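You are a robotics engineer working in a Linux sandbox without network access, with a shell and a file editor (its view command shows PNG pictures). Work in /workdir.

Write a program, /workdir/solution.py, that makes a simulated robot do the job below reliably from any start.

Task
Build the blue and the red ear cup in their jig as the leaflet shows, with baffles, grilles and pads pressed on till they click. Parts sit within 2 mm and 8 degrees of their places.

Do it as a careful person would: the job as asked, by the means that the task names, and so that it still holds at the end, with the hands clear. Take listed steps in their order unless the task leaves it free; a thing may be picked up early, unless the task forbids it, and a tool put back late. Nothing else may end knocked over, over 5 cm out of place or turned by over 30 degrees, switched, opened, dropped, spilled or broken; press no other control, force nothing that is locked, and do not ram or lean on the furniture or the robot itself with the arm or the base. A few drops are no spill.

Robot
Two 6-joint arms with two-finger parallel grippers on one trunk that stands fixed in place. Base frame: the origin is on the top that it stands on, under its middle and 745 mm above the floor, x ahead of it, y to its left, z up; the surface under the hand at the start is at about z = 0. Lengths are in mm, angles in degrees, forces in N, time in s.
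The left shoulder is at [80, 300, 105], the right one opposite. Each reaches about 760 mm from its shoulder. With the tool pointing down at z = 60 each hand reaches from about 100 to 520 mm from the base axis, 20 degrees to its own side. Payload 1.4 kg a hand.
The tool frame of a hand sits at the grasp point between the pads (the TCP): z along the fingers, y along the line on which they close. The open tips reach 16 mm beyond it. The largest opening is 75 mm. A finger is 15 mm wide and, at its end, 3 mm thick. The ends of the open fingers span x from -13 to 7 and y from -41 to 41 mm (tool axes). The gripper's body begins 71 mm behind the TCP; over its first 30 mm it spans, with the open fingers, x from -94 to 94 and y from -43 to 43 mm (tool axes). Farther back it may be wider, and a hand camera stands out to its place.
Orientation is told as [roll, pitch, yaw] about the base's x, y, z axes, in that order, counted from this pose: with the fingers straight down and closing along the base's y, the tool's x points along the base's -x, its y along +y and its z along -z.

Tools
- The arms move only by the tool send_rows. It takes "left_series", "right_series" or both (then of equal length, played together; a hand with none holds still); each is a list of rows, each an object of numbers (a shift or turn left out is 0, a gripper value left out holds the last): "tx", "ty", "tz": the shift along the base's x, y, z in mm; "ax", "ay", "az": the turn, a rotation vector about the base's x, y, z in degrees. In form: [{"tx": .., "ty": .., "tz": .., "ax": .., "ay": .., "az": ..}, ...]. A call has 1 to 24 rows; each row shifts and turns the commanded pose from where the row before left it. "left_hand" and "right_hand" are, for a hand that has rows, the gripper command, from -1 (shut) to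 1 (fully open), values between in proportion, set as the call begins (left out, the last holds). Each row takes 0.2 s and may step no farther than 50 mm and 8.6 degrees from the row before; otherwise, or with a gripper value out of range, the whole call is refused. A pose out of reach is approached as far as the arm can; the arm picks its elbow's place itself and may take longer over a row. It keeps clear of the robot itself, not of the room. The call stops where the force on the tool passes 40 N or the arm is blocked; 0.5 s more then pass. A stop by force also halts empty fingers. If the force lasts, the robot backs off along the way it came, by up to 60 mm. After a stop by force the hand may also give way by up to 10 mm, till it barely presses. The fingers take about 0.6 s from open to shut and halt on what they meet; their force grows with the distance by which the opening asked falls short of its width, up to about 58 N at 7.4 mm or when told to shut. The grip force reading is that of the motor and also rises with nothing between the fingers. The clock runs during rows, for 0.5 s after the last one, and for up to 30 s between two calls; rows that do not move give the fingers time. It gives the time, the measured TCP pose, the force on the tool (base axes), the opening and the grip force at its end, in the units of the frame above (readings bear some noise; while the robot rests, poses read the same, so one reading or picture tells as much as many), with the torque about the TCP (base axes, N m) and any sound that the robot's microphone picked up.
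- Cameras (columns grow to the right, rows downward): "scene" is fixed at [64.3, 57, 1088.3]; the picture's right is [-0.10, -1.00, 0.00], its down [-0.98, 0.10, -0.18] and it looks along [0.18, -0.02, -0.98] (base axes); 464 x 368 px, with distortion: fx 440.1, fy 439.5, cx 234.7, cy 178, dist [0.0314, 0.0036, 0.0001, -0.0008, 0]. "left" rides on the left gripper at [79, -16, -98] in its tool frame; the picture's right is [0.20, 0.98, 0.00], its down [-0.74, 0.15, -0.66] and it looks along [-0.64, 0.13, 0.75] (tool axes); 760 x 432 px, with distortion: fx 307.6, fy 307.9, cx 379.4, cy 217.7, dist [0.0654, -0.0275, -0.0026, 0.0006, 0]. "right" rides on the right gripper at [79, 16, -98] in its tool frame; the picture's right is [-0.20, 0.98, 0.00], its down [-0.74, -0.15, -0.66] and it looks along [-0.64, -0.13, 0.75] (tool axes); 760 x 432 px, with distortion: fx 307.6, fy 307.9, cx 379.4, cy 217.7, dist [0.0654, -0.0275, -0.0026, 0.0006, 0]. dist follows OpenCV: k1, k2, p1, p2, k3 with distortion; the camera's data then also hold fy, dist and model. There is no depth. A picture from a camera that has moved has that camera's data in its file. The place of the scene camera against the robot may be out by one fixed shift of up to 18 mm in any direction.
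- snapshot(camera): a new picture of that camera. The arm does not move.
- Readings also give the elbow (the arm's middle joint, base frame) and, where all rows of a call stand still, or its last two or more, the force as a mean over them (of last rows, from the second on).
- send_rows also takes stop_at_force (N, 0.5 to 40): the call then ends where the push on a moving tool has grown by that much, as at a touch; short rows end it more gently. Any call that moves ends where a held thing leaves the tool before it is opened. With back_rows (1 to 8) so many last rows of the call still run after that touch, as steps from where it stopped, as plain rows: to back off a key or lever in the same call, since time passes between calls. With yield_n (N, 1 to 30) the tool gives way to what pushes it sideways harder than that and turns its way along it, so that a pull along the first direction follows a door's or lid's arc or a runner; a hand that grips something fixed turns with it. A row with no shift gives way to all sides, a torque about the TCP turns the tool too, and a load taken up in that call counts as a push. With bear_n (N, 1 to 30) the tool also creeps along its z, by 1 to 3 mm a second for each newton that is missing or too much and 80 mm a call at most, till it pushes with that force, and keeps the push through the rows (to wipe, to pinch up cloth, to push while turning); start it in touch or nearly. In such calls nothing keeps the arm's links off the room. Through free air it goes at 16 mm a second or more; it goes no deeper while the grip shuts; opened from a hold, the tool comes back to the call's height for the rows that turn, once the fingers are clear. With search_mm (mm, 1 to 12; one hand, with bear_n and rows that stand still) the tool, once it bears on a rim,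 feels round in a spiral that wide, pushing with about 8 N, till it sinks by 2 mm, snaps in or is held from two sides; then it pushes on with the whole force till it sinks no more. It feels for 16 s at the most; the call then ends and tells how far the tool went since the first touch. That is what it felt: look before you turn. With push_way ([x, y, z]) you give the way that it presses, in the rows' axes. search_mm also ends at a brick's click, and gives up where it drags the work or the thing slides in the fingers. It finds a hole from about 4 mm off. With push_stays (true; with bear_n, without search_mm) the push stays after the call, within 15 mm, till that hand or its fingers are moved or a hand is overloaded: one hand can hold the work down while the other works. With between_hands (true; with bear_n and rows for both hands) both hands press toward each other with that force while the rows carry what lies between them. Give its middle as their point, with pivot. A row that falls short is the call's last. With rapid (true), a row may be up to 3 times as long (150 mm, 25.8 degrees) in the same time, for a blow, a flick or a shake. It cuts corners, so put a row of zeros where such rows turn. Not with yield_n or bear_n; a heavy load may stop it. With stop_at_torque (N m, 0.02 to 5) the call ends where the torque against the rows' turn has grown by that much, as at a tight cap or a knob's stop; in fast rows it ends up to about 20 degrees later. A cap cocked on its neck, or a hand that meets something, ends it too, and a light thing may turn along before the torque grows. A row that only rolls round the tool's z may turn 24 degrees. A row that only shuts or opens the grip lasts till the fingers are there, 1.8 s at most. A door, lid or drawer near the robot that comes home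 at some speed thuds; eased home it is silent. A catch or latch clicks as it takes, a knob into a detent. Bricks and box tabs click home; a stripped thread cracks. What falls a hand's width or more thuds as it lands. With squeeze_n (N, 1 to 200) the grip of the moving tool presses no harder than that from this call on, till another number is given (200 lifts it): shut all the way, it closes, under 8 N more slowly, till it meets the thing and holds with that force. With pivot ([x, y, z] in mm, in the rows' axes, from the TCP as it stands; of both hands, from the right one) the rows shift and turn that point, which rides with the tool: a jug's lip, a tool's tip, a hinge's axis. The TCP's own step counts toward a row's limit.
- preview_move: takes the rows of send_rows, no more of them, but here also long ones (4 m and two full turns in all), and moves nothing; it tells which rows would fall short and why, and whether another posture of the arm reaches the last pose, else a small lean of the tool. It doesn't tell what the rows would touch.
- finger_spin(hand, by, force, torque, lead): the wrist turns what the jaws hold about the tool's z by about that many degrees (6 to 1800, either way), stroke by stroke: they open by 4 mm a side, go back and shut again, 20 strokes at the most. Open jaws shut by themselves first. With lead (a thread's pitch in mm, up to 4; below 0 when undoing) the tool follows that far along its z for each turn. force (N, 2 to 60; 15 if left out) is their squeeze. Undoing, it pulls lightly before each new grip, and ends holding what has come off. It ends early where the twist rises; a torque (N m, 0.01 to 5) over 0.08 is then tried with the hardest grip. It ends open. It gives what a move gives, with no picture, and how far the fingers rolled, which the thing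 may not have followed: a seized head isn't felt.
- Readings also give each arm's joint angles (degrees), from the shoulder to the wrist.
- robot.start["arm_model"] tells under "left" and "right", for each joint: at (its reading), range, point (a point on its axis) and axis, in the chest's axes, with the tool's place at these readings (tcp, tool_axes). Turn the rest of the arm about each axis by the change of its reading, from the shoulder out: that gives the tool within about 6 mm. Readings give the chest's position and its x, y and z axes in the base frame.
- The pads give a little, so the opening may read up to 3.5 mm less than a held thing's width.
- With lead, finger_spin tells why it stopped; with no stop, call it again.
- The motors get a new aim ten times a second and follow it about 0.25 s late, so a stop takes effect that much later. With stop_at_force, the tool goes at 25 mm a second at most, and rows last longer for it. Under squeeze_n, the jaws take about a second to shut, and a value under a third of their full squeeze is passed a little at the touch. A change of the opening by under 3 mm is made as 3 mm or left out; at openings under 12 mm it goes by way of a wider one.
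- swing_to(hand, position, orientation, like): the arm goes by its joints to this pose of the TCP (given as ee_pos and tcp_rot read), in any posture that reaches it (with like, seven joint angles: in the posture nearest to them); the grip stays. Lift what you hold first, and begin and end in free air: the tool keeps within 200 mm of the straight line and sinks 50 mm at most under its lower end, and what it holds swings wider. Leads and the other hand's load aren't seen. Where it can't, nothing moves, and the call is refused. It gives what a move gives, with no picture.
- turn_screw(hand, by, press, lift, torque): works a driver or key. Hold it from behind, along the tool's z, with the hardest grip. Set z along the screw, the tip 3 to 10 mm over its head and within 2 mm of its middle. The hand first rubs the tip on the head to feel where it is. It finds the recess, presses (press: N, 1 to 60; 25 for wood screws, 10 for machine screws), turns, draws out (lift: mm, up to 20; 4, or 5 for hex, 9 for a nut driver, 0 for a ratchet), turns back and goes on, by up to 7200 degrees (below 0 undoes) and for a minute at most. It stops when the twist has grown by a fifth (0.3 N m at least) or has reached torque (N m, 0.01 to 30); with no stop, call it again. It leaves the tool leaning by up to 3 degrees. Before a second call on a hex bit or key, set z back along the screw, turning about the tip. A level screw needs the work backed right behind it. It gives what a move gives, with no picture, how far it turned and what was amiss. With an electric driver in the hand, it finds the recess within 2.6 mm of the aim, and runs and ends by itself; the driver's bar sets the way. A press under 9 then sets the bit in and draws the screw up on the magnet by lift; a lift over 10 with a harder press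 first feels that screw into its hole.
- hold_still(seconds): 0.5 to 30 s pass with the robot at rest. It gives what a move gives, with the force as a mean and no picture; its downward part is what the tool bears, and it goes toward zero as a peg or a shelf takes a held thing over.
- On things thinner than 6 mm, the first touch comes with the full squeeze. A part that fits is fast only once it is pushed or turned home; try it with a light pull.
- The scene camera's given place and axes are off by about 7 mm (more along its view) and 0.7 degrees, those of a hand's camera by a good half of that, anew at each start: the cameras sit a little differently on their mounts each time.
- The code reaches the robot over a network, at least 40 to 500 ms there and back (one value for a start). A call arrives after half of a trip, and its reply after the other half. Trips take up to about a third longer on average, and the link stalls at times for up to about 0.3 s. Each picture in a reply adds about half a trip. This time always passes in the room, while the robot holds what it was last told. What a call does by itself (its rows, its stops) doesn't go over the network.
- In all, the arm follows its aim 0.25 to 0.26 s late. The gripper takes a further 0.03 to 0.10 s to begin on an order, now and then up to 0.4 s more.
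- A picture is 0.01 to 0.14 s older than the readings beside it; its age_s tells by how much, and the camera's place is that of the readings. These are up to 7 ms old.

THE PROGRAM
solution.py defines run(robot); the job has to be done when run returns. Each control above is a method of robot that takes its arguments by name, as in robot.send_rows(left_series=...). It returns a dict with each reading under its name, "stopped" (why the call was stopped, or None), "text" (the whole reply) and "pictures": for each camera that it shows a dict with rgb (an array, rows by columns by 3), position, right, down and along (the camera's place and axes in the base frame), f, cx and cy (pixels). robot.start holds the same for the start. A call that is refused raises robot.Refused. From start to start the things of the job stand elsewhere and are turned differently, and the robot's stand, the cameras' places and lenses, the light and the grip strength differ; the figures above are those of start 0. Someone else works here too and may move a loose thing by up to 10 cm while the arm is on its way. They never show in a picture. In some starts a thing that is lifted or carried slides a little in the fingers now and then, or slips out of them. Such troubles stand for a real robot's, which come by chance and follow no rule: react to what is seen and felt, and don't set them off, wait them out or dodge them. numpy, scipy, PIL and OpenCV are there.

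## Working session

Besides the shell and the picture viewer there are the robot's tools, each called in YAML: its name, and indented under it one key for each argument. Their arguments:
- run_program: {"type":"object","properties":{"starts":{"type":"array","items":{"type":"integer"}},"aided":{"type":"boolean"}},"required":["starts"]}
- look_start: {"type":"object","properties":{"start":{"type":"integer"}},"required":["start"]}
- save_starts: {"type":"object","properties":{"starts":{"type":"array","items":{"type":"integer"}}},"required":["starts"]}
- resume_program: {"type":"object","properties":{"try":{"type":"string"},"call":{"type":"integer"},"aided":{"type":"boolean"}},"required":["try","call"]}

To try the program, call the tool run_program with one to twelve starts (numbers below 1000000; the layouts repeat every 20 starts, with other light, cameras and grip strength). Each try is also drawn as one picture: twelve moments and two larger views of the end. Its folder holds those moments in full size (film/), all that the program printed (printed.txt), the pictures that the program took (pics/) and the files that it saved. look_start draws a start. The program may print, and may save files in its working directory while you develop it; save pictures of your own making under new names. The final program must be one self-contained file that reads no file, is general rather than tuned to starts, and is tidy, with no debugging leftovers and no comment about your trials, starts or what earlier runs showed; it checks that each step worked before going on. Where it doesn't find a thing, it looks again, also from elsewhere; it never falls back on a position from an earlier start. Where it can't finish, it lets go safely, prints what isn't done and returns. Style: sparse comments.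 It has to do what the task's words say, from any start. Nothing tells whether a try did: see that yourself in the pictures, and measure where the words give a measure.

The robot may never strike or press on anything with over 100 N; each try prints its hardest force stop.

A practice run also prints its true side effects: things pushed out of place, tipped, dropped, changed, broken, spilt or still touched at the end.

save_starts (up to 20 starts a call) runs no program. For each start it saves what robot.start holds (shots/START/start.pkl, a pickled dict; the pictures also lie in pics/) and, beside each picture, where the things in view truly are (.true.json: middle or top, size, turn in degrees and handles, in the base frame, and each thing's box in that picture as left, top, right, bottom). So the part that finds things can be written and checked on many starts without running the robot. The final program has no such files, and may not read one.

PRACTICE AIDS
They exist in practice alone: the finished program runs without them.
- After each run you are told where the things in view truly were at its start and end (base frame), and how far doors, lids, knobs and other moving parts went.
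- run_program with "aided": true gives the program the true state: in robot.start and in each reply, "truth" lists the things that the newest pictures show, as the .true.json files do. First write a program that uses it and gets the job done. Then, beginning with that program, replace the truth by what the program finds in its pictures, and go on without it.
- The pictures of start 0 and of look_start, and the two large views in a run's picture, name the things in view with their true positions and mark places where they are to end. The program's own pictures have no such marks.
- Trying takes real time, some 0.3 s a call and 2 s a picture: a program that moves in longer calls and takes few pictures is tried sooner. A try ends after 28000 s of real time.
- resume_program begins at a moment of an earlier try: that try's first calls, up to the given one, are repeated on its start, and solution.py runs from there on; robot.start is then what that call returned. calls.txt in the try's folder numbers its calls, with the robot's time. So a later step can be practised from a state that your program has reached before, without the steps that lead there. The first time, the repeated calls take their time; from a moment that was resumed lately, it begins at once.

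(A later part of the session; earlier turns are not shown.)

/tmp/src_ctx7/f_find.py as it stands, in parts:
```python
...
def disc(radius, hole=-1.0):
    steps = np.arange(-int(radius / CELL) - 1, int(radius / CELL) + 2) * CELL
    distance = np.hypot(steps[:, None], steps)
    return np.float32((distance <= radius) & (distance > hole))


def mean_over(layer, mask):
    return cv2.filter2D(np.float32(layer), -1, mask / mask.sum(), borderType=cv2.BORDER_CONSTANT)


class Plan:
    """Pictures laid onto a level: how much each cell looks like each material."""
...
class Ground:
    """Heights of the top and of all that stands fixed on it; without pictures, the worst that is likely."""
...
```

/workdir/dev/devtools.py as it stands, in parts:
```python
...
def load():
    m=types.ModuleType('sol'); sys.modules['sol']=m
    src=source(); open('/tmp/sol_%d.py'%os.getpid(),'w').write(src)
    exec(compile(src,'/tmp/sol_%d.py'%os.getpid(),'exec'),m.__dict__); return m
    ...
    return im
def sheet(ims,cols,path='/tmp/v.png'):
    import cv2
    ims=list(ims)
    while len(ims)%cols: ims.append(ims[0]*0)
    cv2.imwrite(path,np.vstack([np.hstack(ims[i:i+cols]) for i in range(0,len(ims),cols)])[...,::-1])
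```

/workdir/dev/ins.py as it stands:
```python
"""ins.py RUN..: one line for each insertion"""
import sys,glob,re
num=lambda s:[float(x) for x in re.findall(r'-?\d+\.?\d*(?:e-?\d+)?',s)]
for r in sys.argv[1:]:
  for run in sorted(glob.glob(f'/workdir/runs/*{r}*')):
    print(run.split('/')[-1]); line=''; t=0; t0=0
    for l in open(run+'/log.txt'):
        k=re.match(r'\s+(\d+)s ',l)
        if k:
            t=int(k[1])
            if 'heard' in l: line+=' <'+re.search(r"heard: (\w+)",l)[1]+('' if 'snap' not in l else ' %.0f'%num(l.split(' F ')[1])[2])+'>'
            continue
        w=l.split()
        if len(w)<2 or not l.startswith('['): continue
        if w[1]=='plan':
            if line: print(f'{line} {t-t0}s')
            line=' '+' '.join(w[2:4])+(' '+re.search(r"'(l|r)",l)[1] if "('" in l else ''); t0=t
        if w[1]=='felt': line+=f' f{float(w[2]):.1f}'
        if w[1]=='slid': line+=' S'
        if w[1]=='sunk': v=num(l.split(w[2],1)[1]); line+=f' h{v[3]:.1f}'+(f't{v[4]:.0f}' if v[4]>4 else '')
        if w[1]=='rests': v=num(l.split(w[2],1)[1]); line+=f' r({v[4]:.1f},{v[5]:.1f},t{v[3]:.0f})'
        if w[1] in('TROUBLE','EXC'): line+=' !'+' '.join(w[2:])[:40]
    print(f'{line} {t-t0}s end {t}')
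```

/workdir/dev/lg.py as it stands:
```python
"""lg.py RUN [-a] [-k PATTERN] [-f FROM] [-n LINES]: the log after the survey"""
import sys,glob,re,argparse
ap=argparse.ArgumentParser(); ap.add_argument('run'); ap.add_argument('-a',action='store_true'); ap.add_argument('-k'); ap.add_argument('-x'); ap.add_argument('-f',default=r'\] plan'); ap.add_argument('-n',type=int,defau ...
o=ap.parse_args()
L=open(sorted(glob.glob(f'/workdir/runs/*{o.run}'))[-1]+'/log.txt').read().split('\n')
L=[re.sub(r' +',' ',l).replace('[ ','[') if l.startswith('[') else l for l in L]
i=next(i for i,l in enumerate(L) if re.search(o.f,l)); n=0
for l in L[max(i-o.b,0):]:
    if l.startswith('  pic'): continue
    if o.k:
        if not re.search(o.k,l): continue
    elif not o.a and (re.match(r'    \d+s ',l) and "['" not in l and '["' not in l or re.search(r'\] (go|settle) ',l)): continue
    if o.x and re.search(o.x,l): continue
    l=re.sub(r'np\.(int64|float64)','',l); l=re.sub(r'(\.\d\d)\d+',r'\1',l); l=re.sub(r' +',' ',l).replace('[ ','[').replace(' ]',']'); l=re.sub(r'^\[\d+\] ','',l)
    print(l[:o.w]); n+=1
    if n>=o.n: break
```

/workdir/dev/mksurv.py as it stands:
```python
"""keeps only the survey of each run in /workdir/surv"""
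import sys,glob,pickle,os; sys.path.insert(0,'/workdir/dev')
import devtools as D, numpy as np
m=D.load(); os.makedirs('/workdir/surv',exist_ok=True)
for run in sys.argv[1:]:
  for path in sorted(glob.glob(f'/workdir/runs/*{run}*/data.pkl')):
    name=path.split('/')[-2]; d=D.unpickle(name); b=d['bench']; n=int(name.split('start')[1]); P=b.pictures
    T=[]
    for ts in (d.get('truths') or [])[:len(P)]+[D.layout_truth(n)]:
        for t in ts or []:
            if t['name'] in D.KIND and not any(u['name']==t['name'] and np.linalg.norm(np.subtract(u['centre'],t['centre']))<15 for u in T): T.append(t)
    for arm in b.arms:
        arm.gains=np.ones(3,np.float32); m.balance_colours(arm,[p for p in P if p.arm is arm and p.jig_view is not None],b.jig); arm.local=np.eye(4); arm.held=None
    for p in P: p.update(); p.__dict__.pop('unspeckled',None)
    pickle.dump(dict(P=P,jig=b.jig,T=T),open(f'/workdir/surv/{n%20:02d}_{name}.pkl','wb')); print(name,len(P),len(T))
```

run_program:
  starts: [57,58,59,60]
  aided: true

```text
start 57: the program ran to its end; ended at 1315 s after 879 calls; force stops 0; side effects: none; picture: runs/029_start57/film.png
truly, at the start (base frame, mm): cup shell middle [236.0, -58.0, 19.0], turned -20.0 degrees; lamp lens middle [247.0, 301.0, 11.0], turned 43.0 degrees; speaker driver middle [73.0, 166.0, 6.0], turned 141.0 degrees; cup shell middle [360.0, 20.0, 12.0], turned -167.0 degrees; lamp lens middle [424.0, -324.0, 5.0], turned -91.0 degrees; round lamp board middle [216.0, 80.0, 15.0], turned -135.0 degrees; speaker driver middle [366.0, 108.0, 6.0], turned -79.0 degrees; baffle ring middle [349.0, 411.0, 18.0], turned -89.0 degrees; speaker grille middle [267.0, 415.0, 16.0], turned -90.0 degrees; ear pad middle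 [323.0, 326.0, 14.0], turned -143.0 degrees; baffle ring middle [348.0, -279.0, 18.0], turned -93.0 degrees; speaker grille middle [291.0, -190.0, 10.0], turned -94.0 degrees; ear pad middle [414.0, -192.0, 12.0], turned -176.0 degrees; leaflet middle [535.0, 118.0, 133.0], turned -98.0 degrees; small driver carton middle [607.0, -405.0, 50.0], turned -95.0 degrees; small pad carton middle [607.0, 545.0, 50.0], turned -92.0 degrees
truly, at the end (base frame, mm): cup shell middle [246.0, 117.0, 20.0], turned 10.0 degrees; lamp lens middle [247.0, 301.0, 11.0], turned 43.0 degrees; round lamp board middle [298.0, 512.0, 7.0], turned -3.0 degrees; speaker driver middle [73.0, 166.0, 6.0], turned 141.0 degrees; cup shell middle [247.0, 12.0, 20.0], turned 178.0 degrees; lamp lens middle [246.0, 117.0, 14.0], turned -4.0 degrees; round lamp board middle [347.0, -408.0, 7.0], turned 159.0 degrees; speaker driver middle [366.0, 108.0, 6.0], turned -79.0 degrees; baffle ring middle [349.0, 411.0, 18.0], turned -89.0 degrees; speaker grille middle [267.0, 415.0, 16.0], turned -90.0 degrees; ear pad middle [323.0, 326.0, 14.0], turned -143.0 degrees; baffle ring middle [348.0, -279.0, 18.0], turned -93.0 degrees; speaker grille middle [291.0, -190.0, 10.0], turned -94.0 degrees; ear pad middle [414.0, -192.0, 12.0], turned -176.0 degrees; leaflet middle [535.0, 118.0, 133.0], turned -98.0 degrees; small driver carton middle [607.0, -405.0, 50.0], turned -95.0 degrees
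Trying again: no lens was found for the red cup
Trying again: no lens was found for the red cup
Trying again: no lens was found for the red cup
Trying again: no lens was found for the red cup
Trying again: no lens was found for the red cup
EXC

start 58: the program ran to its end; ended at 494 s after 381 calls; force stops 0; side effects: none; picture: runs/029_start58/film.png
truly, at the start (base frame, mm): cup shell middle [381.0, 180.0, 12.0], turned 100.0 degrees; lamp lens middle [176.0, 190.0, 5.0], turned -57.0 degrees; round lamp board middle [348.0, 59.0, 7.0], turned 7.0 degrees; speaker driver middle [202.0, 22.0, 14.0], turned -43.0 degrees; cup shell middle [405.0, -94.0, 16.0], turned -150.0 degrees; lamp lens middle [171.0, 109.0, 5.0], turned -4.0 degrees; round lamp board middle [429.0, -7.0, 7.0], turned -75.0 degrees; speaker driver middle [193.0, -87.0, 6.0], turned 124.0 degrees; baffle ring middle [349.0, 410.0, 18.0], turned -90.0 degrees; speaker grille middle [328.0, 323.0, 10.0], turned -61.0 degrees; ear pad middle [541.0, 317.0, 8.0], turned 38.0 degrees; baffle ring middle [348.0, -281.0, 18.0], turned -90.0 degrees; speaker grille middle [339.0, -195.0, 10.0], turned -122.0 degrees; ear pad middle [310.0, -21.0, 14.0], turned 83.0 degrees; small driver carton middle [607.0, -405.0, 50.0], turned -95.0 degrees; leaflet middle [583.0, 25.0, 133.0], turned -91.0 degrees
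truly, at the end (base frame, mm): cup shell middle [246.0, 117.0, 20.0], turned 70.0 degrees; lamp lens middle [246.0, 117.0, 14.0], turned -129.0 degrees; round lamp board middle [348.0, 59.0, 7.0], turned 7.0 degrees; cup shell middle [246.0, 12.0, 20.0], turned -91.0 degrees; lamp lens middle [149.0, 635.0, 5.0], turned -166.0 degrees; round lamp board middle [429.0, -7.0, 7.0], turned -75.0 degrees; speaker driver middle [193.0, -87.0, 6.0], turned 124.0 degrees; baffle ring middle [349.0, 410.0, 18.0], turned -90.0 degrees; ear pad middle [541.0, 317.0, 8.0], turned 38.0 degrees; baffle ring middle [348.0, -281.0, 18.0], turned -90.0 degrees; speaker grille middle [339.0, -195.0, 10.0], turned -122.0 degrees; ear pad middle [355.0, -385.0, 8.0], turned 56.0 degrees; small driver carton middle [607.0, -405.0, 50.0], turned -95.0 degrees
Trying again: a lens is not where it was
Trying again: the fingers caught on something by a lens
Trying again: a lens is not where it was
Trying again: the fingers caught on something by a lens
Trying again: a lens is not where it was
EXC

start 59: the program ran to its end; ended at 892 s after 842 calls; force stops 0; side effects: none; picture: runs/029_start59/film.png
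truly, at the start (base frame, mm): cup shell middle [356.0, 94.0, 17.0], turned -113.0 degrees; lamp lens middle [290.0, -80.0, 13.0], turned 35.0 degrees; round lamp board middle [181.0, 64.0, 7.0], turned 14.0 degrees; speaker driver middle [144.0, 217.0, 6.0], turned 0.0 degrees; cup shell middle [439.0, 34.0, 12.0], turned 93.0 degrees; lamp lens middle [447.0, -124.0, 5.0], turned -59.0 degrees; round lamp board middle [183.0, -75.0, 7.0], turned 84.0 degrees; speaker driver middle [151.0, -326.0, 6.0], turned 132.0 degrees; baffle ring middle [399.0, 310.0, 18.0], turned -90.0 degrees; speaker grille middle [317.0, 315.0, 16.0], turned -90.0 degrees; ear pad middle [330.0, 202.0, 14.0], turned -7.0 degrees; baffle ring middle [399.0, -380.0, 18.0], turned -90.0 degrees; speaker grille middle [324.0, -322.0, 12.0], turned -76.0 degrees; ear pad middle [322.0, -500.0, 8.0], turned 7.0 degrees; small pad carton middle [657.0, 445.0, 50.0], turned -92.0 degrees; leaflet middle [599.0, -18.0, 133.0], turned -91.0 degrees
truly, at the end (base frame, mm): cup shell middle [297.0, 18.0, 20.0], turned -114.0 degrees; speaker driver middle [298.0, 18.0, 36.0], turned -61.0 degrees; cup shell middle [297.0, -88.0, 20.0], turned 75.0 degrees; round lamp board middle [298.0, -88.0, 21.0], turned 90.0 degrees; speaker driver middle [129.0, -390.0, 6.0], turned 130.0 degrees; baffle ring middle [297.0, 18.0, 33.0], turned -137.0 degrees; speaker grille middle [317.0, 315.0, 16.0], turned -90.0 degrees; ear pad middle [330.0, 202.0, 14.0], turned -7.0 degrees; baffle ring middle [297.0, -88.0, 33.0], turned -34.0 degrees; speaker grille middle [324.0, -322.0, 12.0], turned -76.0 degrees; ear pad middle [322.0, -500.0, 8.0], turned 7.0 degrees; small pad carton middle [657.0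, 445.0, 50.0], turned -92.0 degrees
Trying again: the fingers caught on something by a board
Trying again: the left arm was stopped (out of reach)
Trying again: a driver is not where it was
Trying again: the right arm was stopped (out of reach)
Trying again: a driver is not where it was
EXC

start 60: the program ran to its end; ended at 1082 s after 951 calls; force stops 0; side effects: none; picture: runs/029_start60/film.png
truly, at the start (base frame, mm): cup shell middle [413.0, 142.0, 18.0], turned -28.0 degrees; lamp lens middle [306.0, -36.0, 13.0], turned -8.0 degrees; round lamp board middle [463.0, 285.0, 7.0], turned 18.0 degrees; speaker driver middle [220.0, 249.0, 6.0], turned 97.0 degrees; cup shell middle [524.0, -395.0, 12.0], turned 29.0 degrees; lamp lens middle [448.0, -256.0, 8.0], turned 19.0 degrees; round lamp board middle [423.0, -203.0, 13.0], turned -57.0 degrees; speaker driver middle [431.0, -46.0, 6.0], turned -120.0 degrees; baffle ring middle [399.0, 310.0, 18.0], turned -90.0 degrees; speaker grille middle [328.0, 250.0, 11.0], turned -102.0 degrees; ear pad middle [445.0, 28.0, 8.0], turned -92.0 degrees; baffle ring middle [399.0, -380.0, 18.0], turned -90.0 degrees; speaker grille middle [373.0, -276.0, 10.0], turned -75.0 degrees; ear pad middle [420.0, -128.0, 8.0], turned 64.0 degrees; small pad carton middle [657.0, 445.0, 50.0], turned -92.0 degrees; small driver carton middle [657.0, -505.0, 50.0], turned -95.0 degrees
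truly, at the end (base frame, mm): cup shell middle [297.0, 18.0, 20.0], turned -50.0 degrees; cup shell middle [296.0, -88.0, 20.0], turned 87.0 degrees; baffle ring middle [297.0, 18.0, 33.0], turned -138.0 degrees; speaker grille middle [297.0, 18.0, 41.0], turned -151.0 degrees; ear pad middle [297.0, 18.0, 46.0], turned -64.0 degrees; baffle ring middle [296.0, -88.0, 33.0], turned -33.0 degrees; speaker grille middle [296.0, -88.0, 41.0], turned -34.0 degrees; ear pad middle [296.0, -88.0, 46.0], turned 75.0 degrees; small pad carton middle [657.0, 445.0, 50.0], turned -92.0 degrees; small driver carton middle [657.0, -505.0, 50.0], turned -95.0 degrees
Trying again: a lens is not where it was
Both cups are built.
```

```bash
cd /workdir && python dev/ins.py 029_; python dev/mksurv.py 029_; python dev/t11.py 2>&1 | tail -3; cat dev/t11.py; grep "fit lens" runs/029_start57/log.txt | head -12 | cut -c1-160
```

```text
029_start57
 aside board r 63s
 shell blue l h1.2 r(-0.1,-1.3,t0) 49s
 shell red r h-0.9 r(0.0,-2.1,t1) 65s
 lens blue r 0s
 aside lens r 46s
 lens blue r f1.3 h0.1 r(-0.1,-0.2,t0) r(0.3,0.7,t0) !no lens was found for the red cup !no lens was found for the red cup !no lens was found for the red cup !no lens was found for the red cup !no lens was found for the red cup !Traceback (most recent call last): 737s end 1314
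029_start58
 shell blue l h0.3 r(-0.5,-1.4,t0) 56s
 aside pad r 34s
 aside driver l 32s
 shell red r h-0.4 r(0.1,-2.1,t2) 36s
 lens blue l S f1.4 h-0.0 r(0.2,0.5,t0) 55s
 lens red 0s
 aside lens l !a lens is not where it was 55s
 lens red l !the fingers caught on something by a len 24s
 lens red l !a lens is not where it was 21s
 lens red l 0s
 aside lens l !the fingers caught on something by a len 20s
 lens red l 0s
 aside lens l !a lens is not where it was !Traceback (most recent call last): 13s end 494
029_start59
 shell blue l h0.7 r(-0.6,-0.7,t0) 41s
 aside lens l 35s
 shell red r h-0.5 r(0.3,-1.2,t0) 50s
 lens blue l f1.5 h-0.0 r(-0.1,0.1,t0) 47s
 lens red r f0.5 h0.2 r(0.2,0.4,t0) 60s
 board blue l !the fingers caught on something by a boa 19s
 board blue r f0.4 h0.1 r(0.4,0.2,t0) 50s
 board red r f0.9 h-0.0 r(-0.2,-0.3,t0) 53s
 baffle blue l h1.9 r(-0.1,1.0,t1) <snap 16> r(-0.2,-0.1,t0) 58s
 baffle red r h1.4 r(-0.2,1.0,t0) <snap 28> r(0.5,1.0,t0) 66s
 driver blue l !the left arm was stopped (out of reach) 15s
 driver blue l f-1.0 h2.7 r(-0.5,1.0,t0) 68s
 driver red 0s
 aside driver !a driver is not where it was 29s
 driver red r 0s
 aside driver r !the right arm was stopped (out of reach) 20s
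 driver red r 0s
 aside driver r !a driver is not where it was !Traceback (most recent call last): 20s end 892
029_start60
 aside lens l !a lens is not where it was 33s
 shell blue l h0.5 r(-0.3,0.3,t0) 48s
 shell red r h-0.9 r(0.2,-1.5,t1) 51s
 lens blue r 0s
 aside lens r 29s
 lens blue l S f0.1 h0.5 r(0.1,0.3,t0) 63s
 lens red r f-0.9 h0.6 r(0.3,1.0,t0) 49s
 board blue l S f1.0 h-0.1 r(-0.3,1.6,t0) 72s
 board red r f0.7 h-0.1 r(0.5,-0.6,t0) 49s
 baffle blue l h1.2 r(0.1,1.9,t0) <snap 17> r(0.2,0.8,t0) 61s
 baffle red r h2.0 r(-0.1,0.1,t2) <snap 29> r(0.3,-1.4,t0) 66s
 driver blue l S f-0.8 h1.0 r(-0.5,0.5,t0) 52s
 driver red r f0.1 h0.8 r(0.5,0.4,t0) 72s
 grille blue l h2.4 r(-0.1,1.8,t0) <snap 27> r(0.0,0.6,t0) 59s
 grille red r h1.4 r(0.2,1.3,t0) <snap 30> r(-0.0,0.9,t0) 63s
 pad blue l S S h4.1t6 r(-0.4,3.6,t1) r(-0.5,4.0,t1) r(0.6,1.4,t0) r(-0.1,2.3,t0) r(-1.2,3.6,t0) r(-0.6,4.9,t1) r(-0.7,4.5,t1) r(0.5,0.7,t0) r(-0.9,1.7,t0) <snap 20> r(-0.2,0.9,t0) 108s
 pad red r S h1.1 r(0.6,0.9,t0) <snap 24> r(0.1,1.3,t0) 60s end 1082
029_start57 44 14
029_start58 44 14
029_start59 44 14
029_start60 44 14
    return _nx.concatenate(arrs, 0, dtype=dtype, casting=casting)
           ~~~~~~~~~~~~~~~^^^^^^^^^^^^^^^^^^^^^^^^^^^^^^^^^^^^^^^
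ValueError: need at least one array to concatenate
"""t11.py SURV:kind:x,y .. : survey views of a true part with the fit from its true place"""
import sys,glob,pickle; sys.path.insert(0,'/workdir/dev')
import devtools as D, numpy as np, cv2, time
np.set_printoptions(precision=1,suppress=True,linewidth=220)
m=D.load(); ims=[]
for a in sys.argv[1:]:
    f,kind,xy=a.split(':'); xy=np.array(xy.split(','),float)
    d=pickle.load(open(glob.glob(f'/workdir/surv/{f}*')[0],'rb')); P,jig=d['P'],d['jig']; g=m.Ground(jig,P)
    T=D.truth_parts(m,d['T']); t=min((t for t in T if t.kind==kind),key=lambda t:np.linalg.norm(t.middle[:2]-xy))
    p=m.fit_at(kind,t.colour,t.middle,P,g,[o for o in T if o is not t and np.linalg.norm(o.middle-t.middle)>20]); print(a,t.t['centre'],t.t['tilt'],round(p.agreement,2),p.middle,round(p.tilt))
    V=m.good_views(P,t.middle,p.shape.radius,5); row=[]
    for v,s in zip(V,p.shifts):
        q=m.Part(kind,t.colour,m.shifted(p.pose,s)); row.append(D.overlay(m,v,q,280))
    ims+=(row+[row[0]*0]*5)[:5]
D.sheet(ims,5)
[184] fit lens None [ 424.   -324.56   10.  ] (np.float64(0.73), array([ 423.5, -323.5,    7.2]), 2)
[185] fit lens None [288.   441.44  10.  ] (np.float64(0.12), array([285.1, 442.1,   9.6]), 38)
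[185] fit lens None [232.   439.44  10.  ] (np.float64(0.33), array([230.4, 445. ,  12.5]), 80)
[186] fit lens None [382.   443.44  10.  ] (np.float64(0.16), array([383.8, 444.9,   8.5]), 144)
[187] fit lens None [ 232.   -312.56   10.  ] (np.float64(0.29), array([ 232.4, -312.2,   13.4]), 63)
[187] fit lens None [230.   215.44  10.  ] (np.float64(0.37), array([230.4, 214.3,  12.5]), 85)
[188] fit lens None [382.   -88.56  10.  ] (np.float64(0.17), array([382. , -86.5,  10.8]), 132)
[294] fit lens None [382.   441.44  10.  ] (np.float64(0.16), array([382.3, 443.9,   8.3]), 133)
[295] fit lens None [288.   441.44  10.  ] (np.float64(0.13), array([284.7, 439.6,  13.3]), 136)
[296] fit lens None [232.   441.44  10.  ] (np.float64(0.3), array([229. , 442. ,   7.7]), 46)
[296] fit lens None [232.   215.44  10.  ] (np.float64(0.36), array([230.3, 214. ,  13.5]), 82)
[297] fit lens None [ 232.   -312.56   10.  ] (np.float64(0.34), array([ 232.3, -312.8,   12.4]), 67)
```

```bash
cd /workdir && python dev/lg.py 029_start58 -f "plan lens red" -n 90 -w 160 -x "] fit|^fit"
```

```text
plan lens red [172. 109. 6.] inf None
plan aside lens [172. 109. 6.] ('left', (272.21), 162, array([153., 593., 15.]))
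 sight lens pic 83 agr 0.73 at [171.3 109.9 6.6] tilt 178.5 moved [-1. 0.5 0.6] TRUE [171.0, 109.0, 5.0] t180 y-4.0
 sight lens pic 84 agr 0.75 at [170.9 109.4 7.] tilt 178.3 moved [-0.5 -0.5 0.4] TRUE [171.0, 109.0, 5.0] t180 y-4.0
miss [-0.8 0.3 -0.5 -0.2 0.1 -0.3]
gripped lens 18 17.0
 sight lens pic 85 agr 0.74 at [170.9 108.8 30.2] tilt 178.4 moved [-0.2 -0.2 0.1] TRUE [170.0, 109.0, 28.0] t180 y-4.0
 sight lens pic 85 agr 0.74 at [170.7 109.1 31.1] tilt 179.4 moved [-0.4 0.1 1.] TRUE [170.0, 109.0, 28.0] t180 y-4.0
held [-0.1 -0.2 -0.1 -0. 0. -0.] [0.87 0.74]
 sight lens pic 86 agr 0.55 at [149.5 595.7 36.] tilt 122.7 moved [0.2 0.3 0.1] TRUE [151.0, 596.0, 34.0] t125 y-148.0
 sight lens pic 86 agr 0.58 at [149.3 596. 35.8] tilt 121.6 moved [0. 0.6 -0.1] TRUE [151.0, 596.0, 34.0] t125 y-148.0
held [-0.2 -0.3 0. -0.1 -0. -0.1] [0.68 0.58]
dipped 0.47 [-3.1 -4.7 6.3]
 sight lens pic 87 agr 0.36 at [151.3 597.2 13.] tilt 123.8 moved [0.5 0.6 0.7] TRUE [146.0, 607.0, 5.0] t180 y-154.0
 sight lens pic 87 agr 0.20 at [153.1 594.7 6.2] tilt 1.0 moved [-0.2 1.9 0.7] TRUE [146.0, 607.0, 5.0] t180 y-154.0
TROUBLE a lens is not where it was
found lens None [147.3 602.1 7.5] 3 0.69
plan lens red [147. 602. 7.] 6.3 ('left', (90), 28)
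 sight lens pic 91 agr 0.67 at [145.2 602.5 6.7] tilt 1.2 moved [-2.1 0.2 -0.8] TRUE [146.0, 607.0, 5.0] t180 y-154.0
 sight lens pic 92 agr 0.71 at [145.3 602.7 6.4] tilt 1.1 moved [0.1 0.1 -0.3] TRUE [146.0, 607.0, 5.0] t180 y-154.0
miss [0.1 0.4 0.6 -0.8 -0.2 0.4]
gripped lens 18 0.6
TROUBLE the fingers caught on something by a lens
plan lens red [145. 603. 6.] 9.1 ('left', (90), 28)
 sight lens pic 93 agr 0.23 at [146.7 602.2 6.3] tilt 1.5 moved [1.3 -0.4 -0.1] TRUE [147.0, 616.0, 5.0] t180 y-155.0
TROUBLE a lens is not where it was
found lens None [147.9 612.5 7.4] 3 0.7
plan lens red [148. 612. 7.] 9.2 ('left', (90), 34)
plan aside lens [148. 612. 7.] ('left', (90), 34, array([200., 577., 1.]))
 sight lens pic 97 agr 0.66 at [146.4 611.7 6.7] tilt 2.3 moved [-1.4 -0.8 -0.7] TRUE [147.0, 616.0, 5.0] t180 y-155.0
 sight lens pic 98 agr 0.52 at [146.7 611.6 6.5] tilt 2.2 moved [0.3 -0. -0.2] TRUE [147.0, 616.0, 5.0] t180 y-155.0
miss [-0.2 -0.4 0.4 -0.4 -0.1 0.3]
gripped lens 18 0.0
TROUBLE the fingers caught on something by a lens
plan lens red [147. 612. 6.] 12.2 ('left', (90), 34)
plan aside lens [147. 612. 6.] ('left', (330), -30, array([338., 163., 1.]))
 sight lens pic 99 agr 0.00 at [146.7 611.6 6.5] tilt 2.2 moved [0. 0. 0.] TRUE [149.0, 635.0, 5.0] t180 y-166.0
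TROUBLE a lens is not where it was
EXC Traceback (most recent call last):
 File "/tmp/sol_7868.py", line 2151, in persist
 step()
 ~~~~^^
 File "/tmp/sol_7868.py", line 2170, in <lambda>
 while steps and persist(bench, 14, lambda: advance(bench, *steps[0]),
 ~~~~~~~^^^^^^^^^^^^^^^^^^
 File "/tmp/sol_7868.py", line 2093, in advance
 return move_aside(bench, part, aside)
 File "/tmp/sol_7868.py", line 2051, in move_aside
 take(bench, part, move)
 ~~~~^^^^^^^^^^^^^^^^^^^
 File "/tmp/sol_7868.py", line 1724, in take
 raise lose(bench, part)
sol.Trouble: a lens is not where it was

During handling of the above exception, another exception occurred:

Traceback (most recent call last):
 File "solution.py", line 5, in run
 try: m.run(robot)
 ~~~~~^^^^^^^
 File "/tmp/sol_7868.py", line 2170, in run
 while steps and persist(bench, 14, lambda: advance(bench, *steps[0]),
 ~~~~~~~^^^^^^^^^^^^^^^^^^^^^^^^^^^^^^^^^^^^^^^^^^^^^^
 File "/tmp/sol_7868.py", line 2154, in persist
 trace("TROUBLE", trouble) # DEV
 ~~~~~^^^^^^^^^^^^^^^^^^^^
 File "/workdir/dev/devtools.py", line 37, in __call__
 if s.troubles>=s.most or time.time()-s.t0>s.cap: s.most=s.cap=1e9; raise SystemError('dev guard')
 ^^^^^^^^^^^^^^^^^^^^^^^^^^^^^^
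SystemError: dev guard
```

```bash
cd /workdir && python dev/t11.py 17_:lens:247,301 && cat > /tmp/a.py <<'E'
import sys,pickle,glob; sys.path.insert(0,'dev')
import devtools as D, numpy as np, cv2
m=D.load(); d=pickle.load(open(glob.glob('surv/17_*')[0],'rb')); P,jig=d['P'],d['jig']; g=m.Ground(jig,P)
pl=m.Plan(P,(150,180),(450,480),10,('white',))
i,j=np.rint((np.array([150,180])-g.low)/2).astype(int)
w=np.stack([g.fixed*20,g.unknown*200,g.wood*120],-1)[i:i+150,j:j+150].clip(0,255).astype(np.uint8)
layer=pl.mean['white']; sc=m.mean_over(layer,m.disc(9.1))-.6*m.mean_over(layer,m.disc(23,14))
ims=[w]+[np.repeat((x*255).clip(0,255).astype(np.uint8)[...,None],3,-1) for x in (layer,sc*2)]
top=cv2.imread('/tmp/v.png')[...,::-1]
row=np.hstack([cv2.resize(x[::-1,::-1],(466,466),interpolation=0) for x in ims]); row=np.pad(row,((0,0),(0,top.shape[1]-row.shape[1]),(0,0)))
cv2.imwrite('/tmp/v.png',np.vstack([top,row])[...,::-1]); print(sc[48,60],sc.max())
E
python /tmp/a.py
```

```text
17_:lens:247,301 [247.0, 301.0, 11.0] 0 0.71 [248.2 300.8  12. ] 0
0.51018 0.6135558
```

View /tmp/v.png

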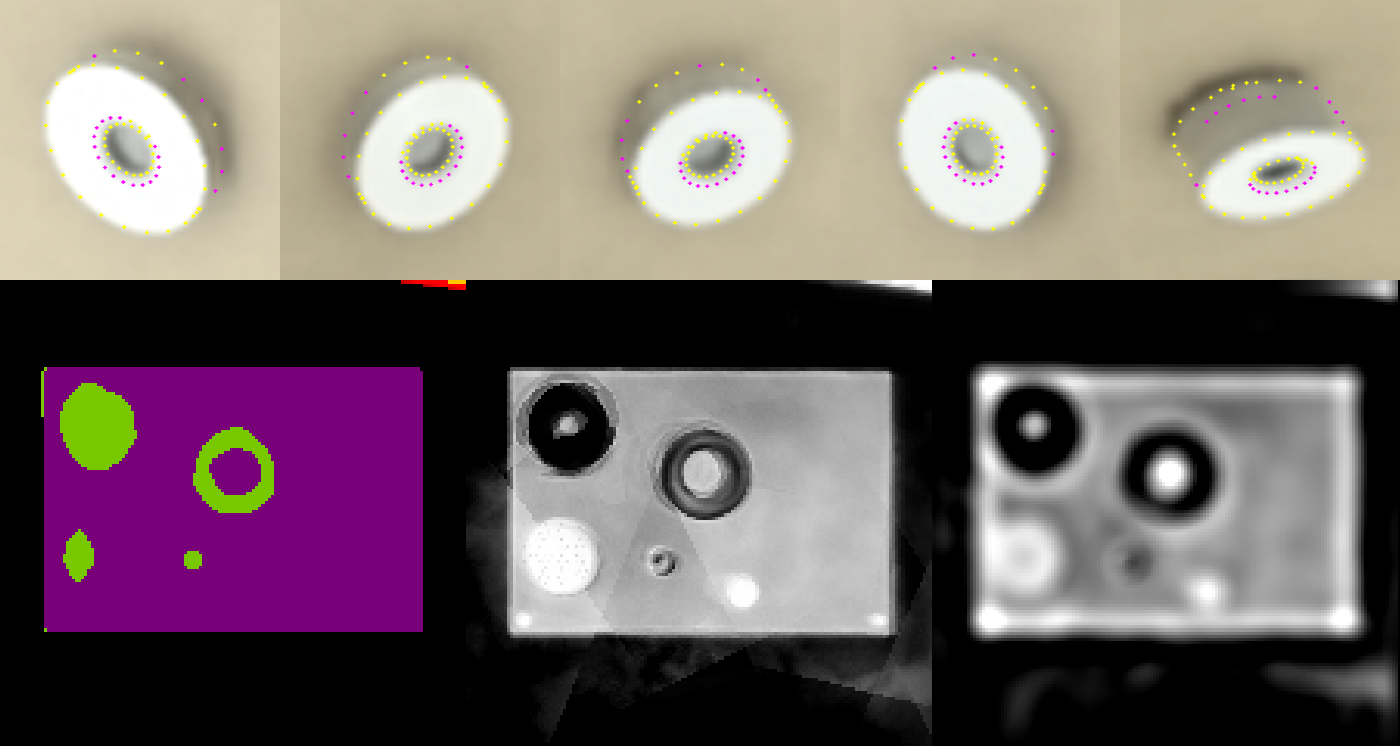

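```bash
cd /workdir; ls; wc -l src/*.py; ls runs | tail -20; ls surv
```

```text
dev
lib
pics
runs
shots
solution.py
src
start0
surv
   101 src/a_base.py
   335 src/b_arm.py
   163 src/c_pic.py
   131 src/d_jig.py
   235 src/e_parts.py
   232 src/f_find.py
   183 src/g_survey.py
   216 src/h_grasp.py
   376 src/i_handle.py
   202 src/j_main.py
  2174 total
025_start41
025_start42
025_start43
025_start44
026_start45
026_start46
026_start47
026_start48
027_start49
027_start50
027_start51
027_start52
028_start53
028_start54
028_start55
028_start56
029_start57
029_start58
029_start59
029_start60
00_011_start0.pkl
00_029_start60.pkl
01_025_start41.pkl
02_025_start42.pkl
03_012_start23.pkl
05_026_start45.pkl
06_012_start26.pkl
06_026_start46.pkl
07_026_start47.pkl
08_026_start48.pkl
09_027_start49.pkl
10_027_start50.pkl
11_027_start51.pkl
12_027_start52.pkl
13_028_start53.pkl
14_028_start54.pkl
15_012_start35.pkl
15_028_start55.pkl
16_028_start56.pkl
17_029_start57.pkl
18_029_start58.pkl
19_029_start59.pkl
```

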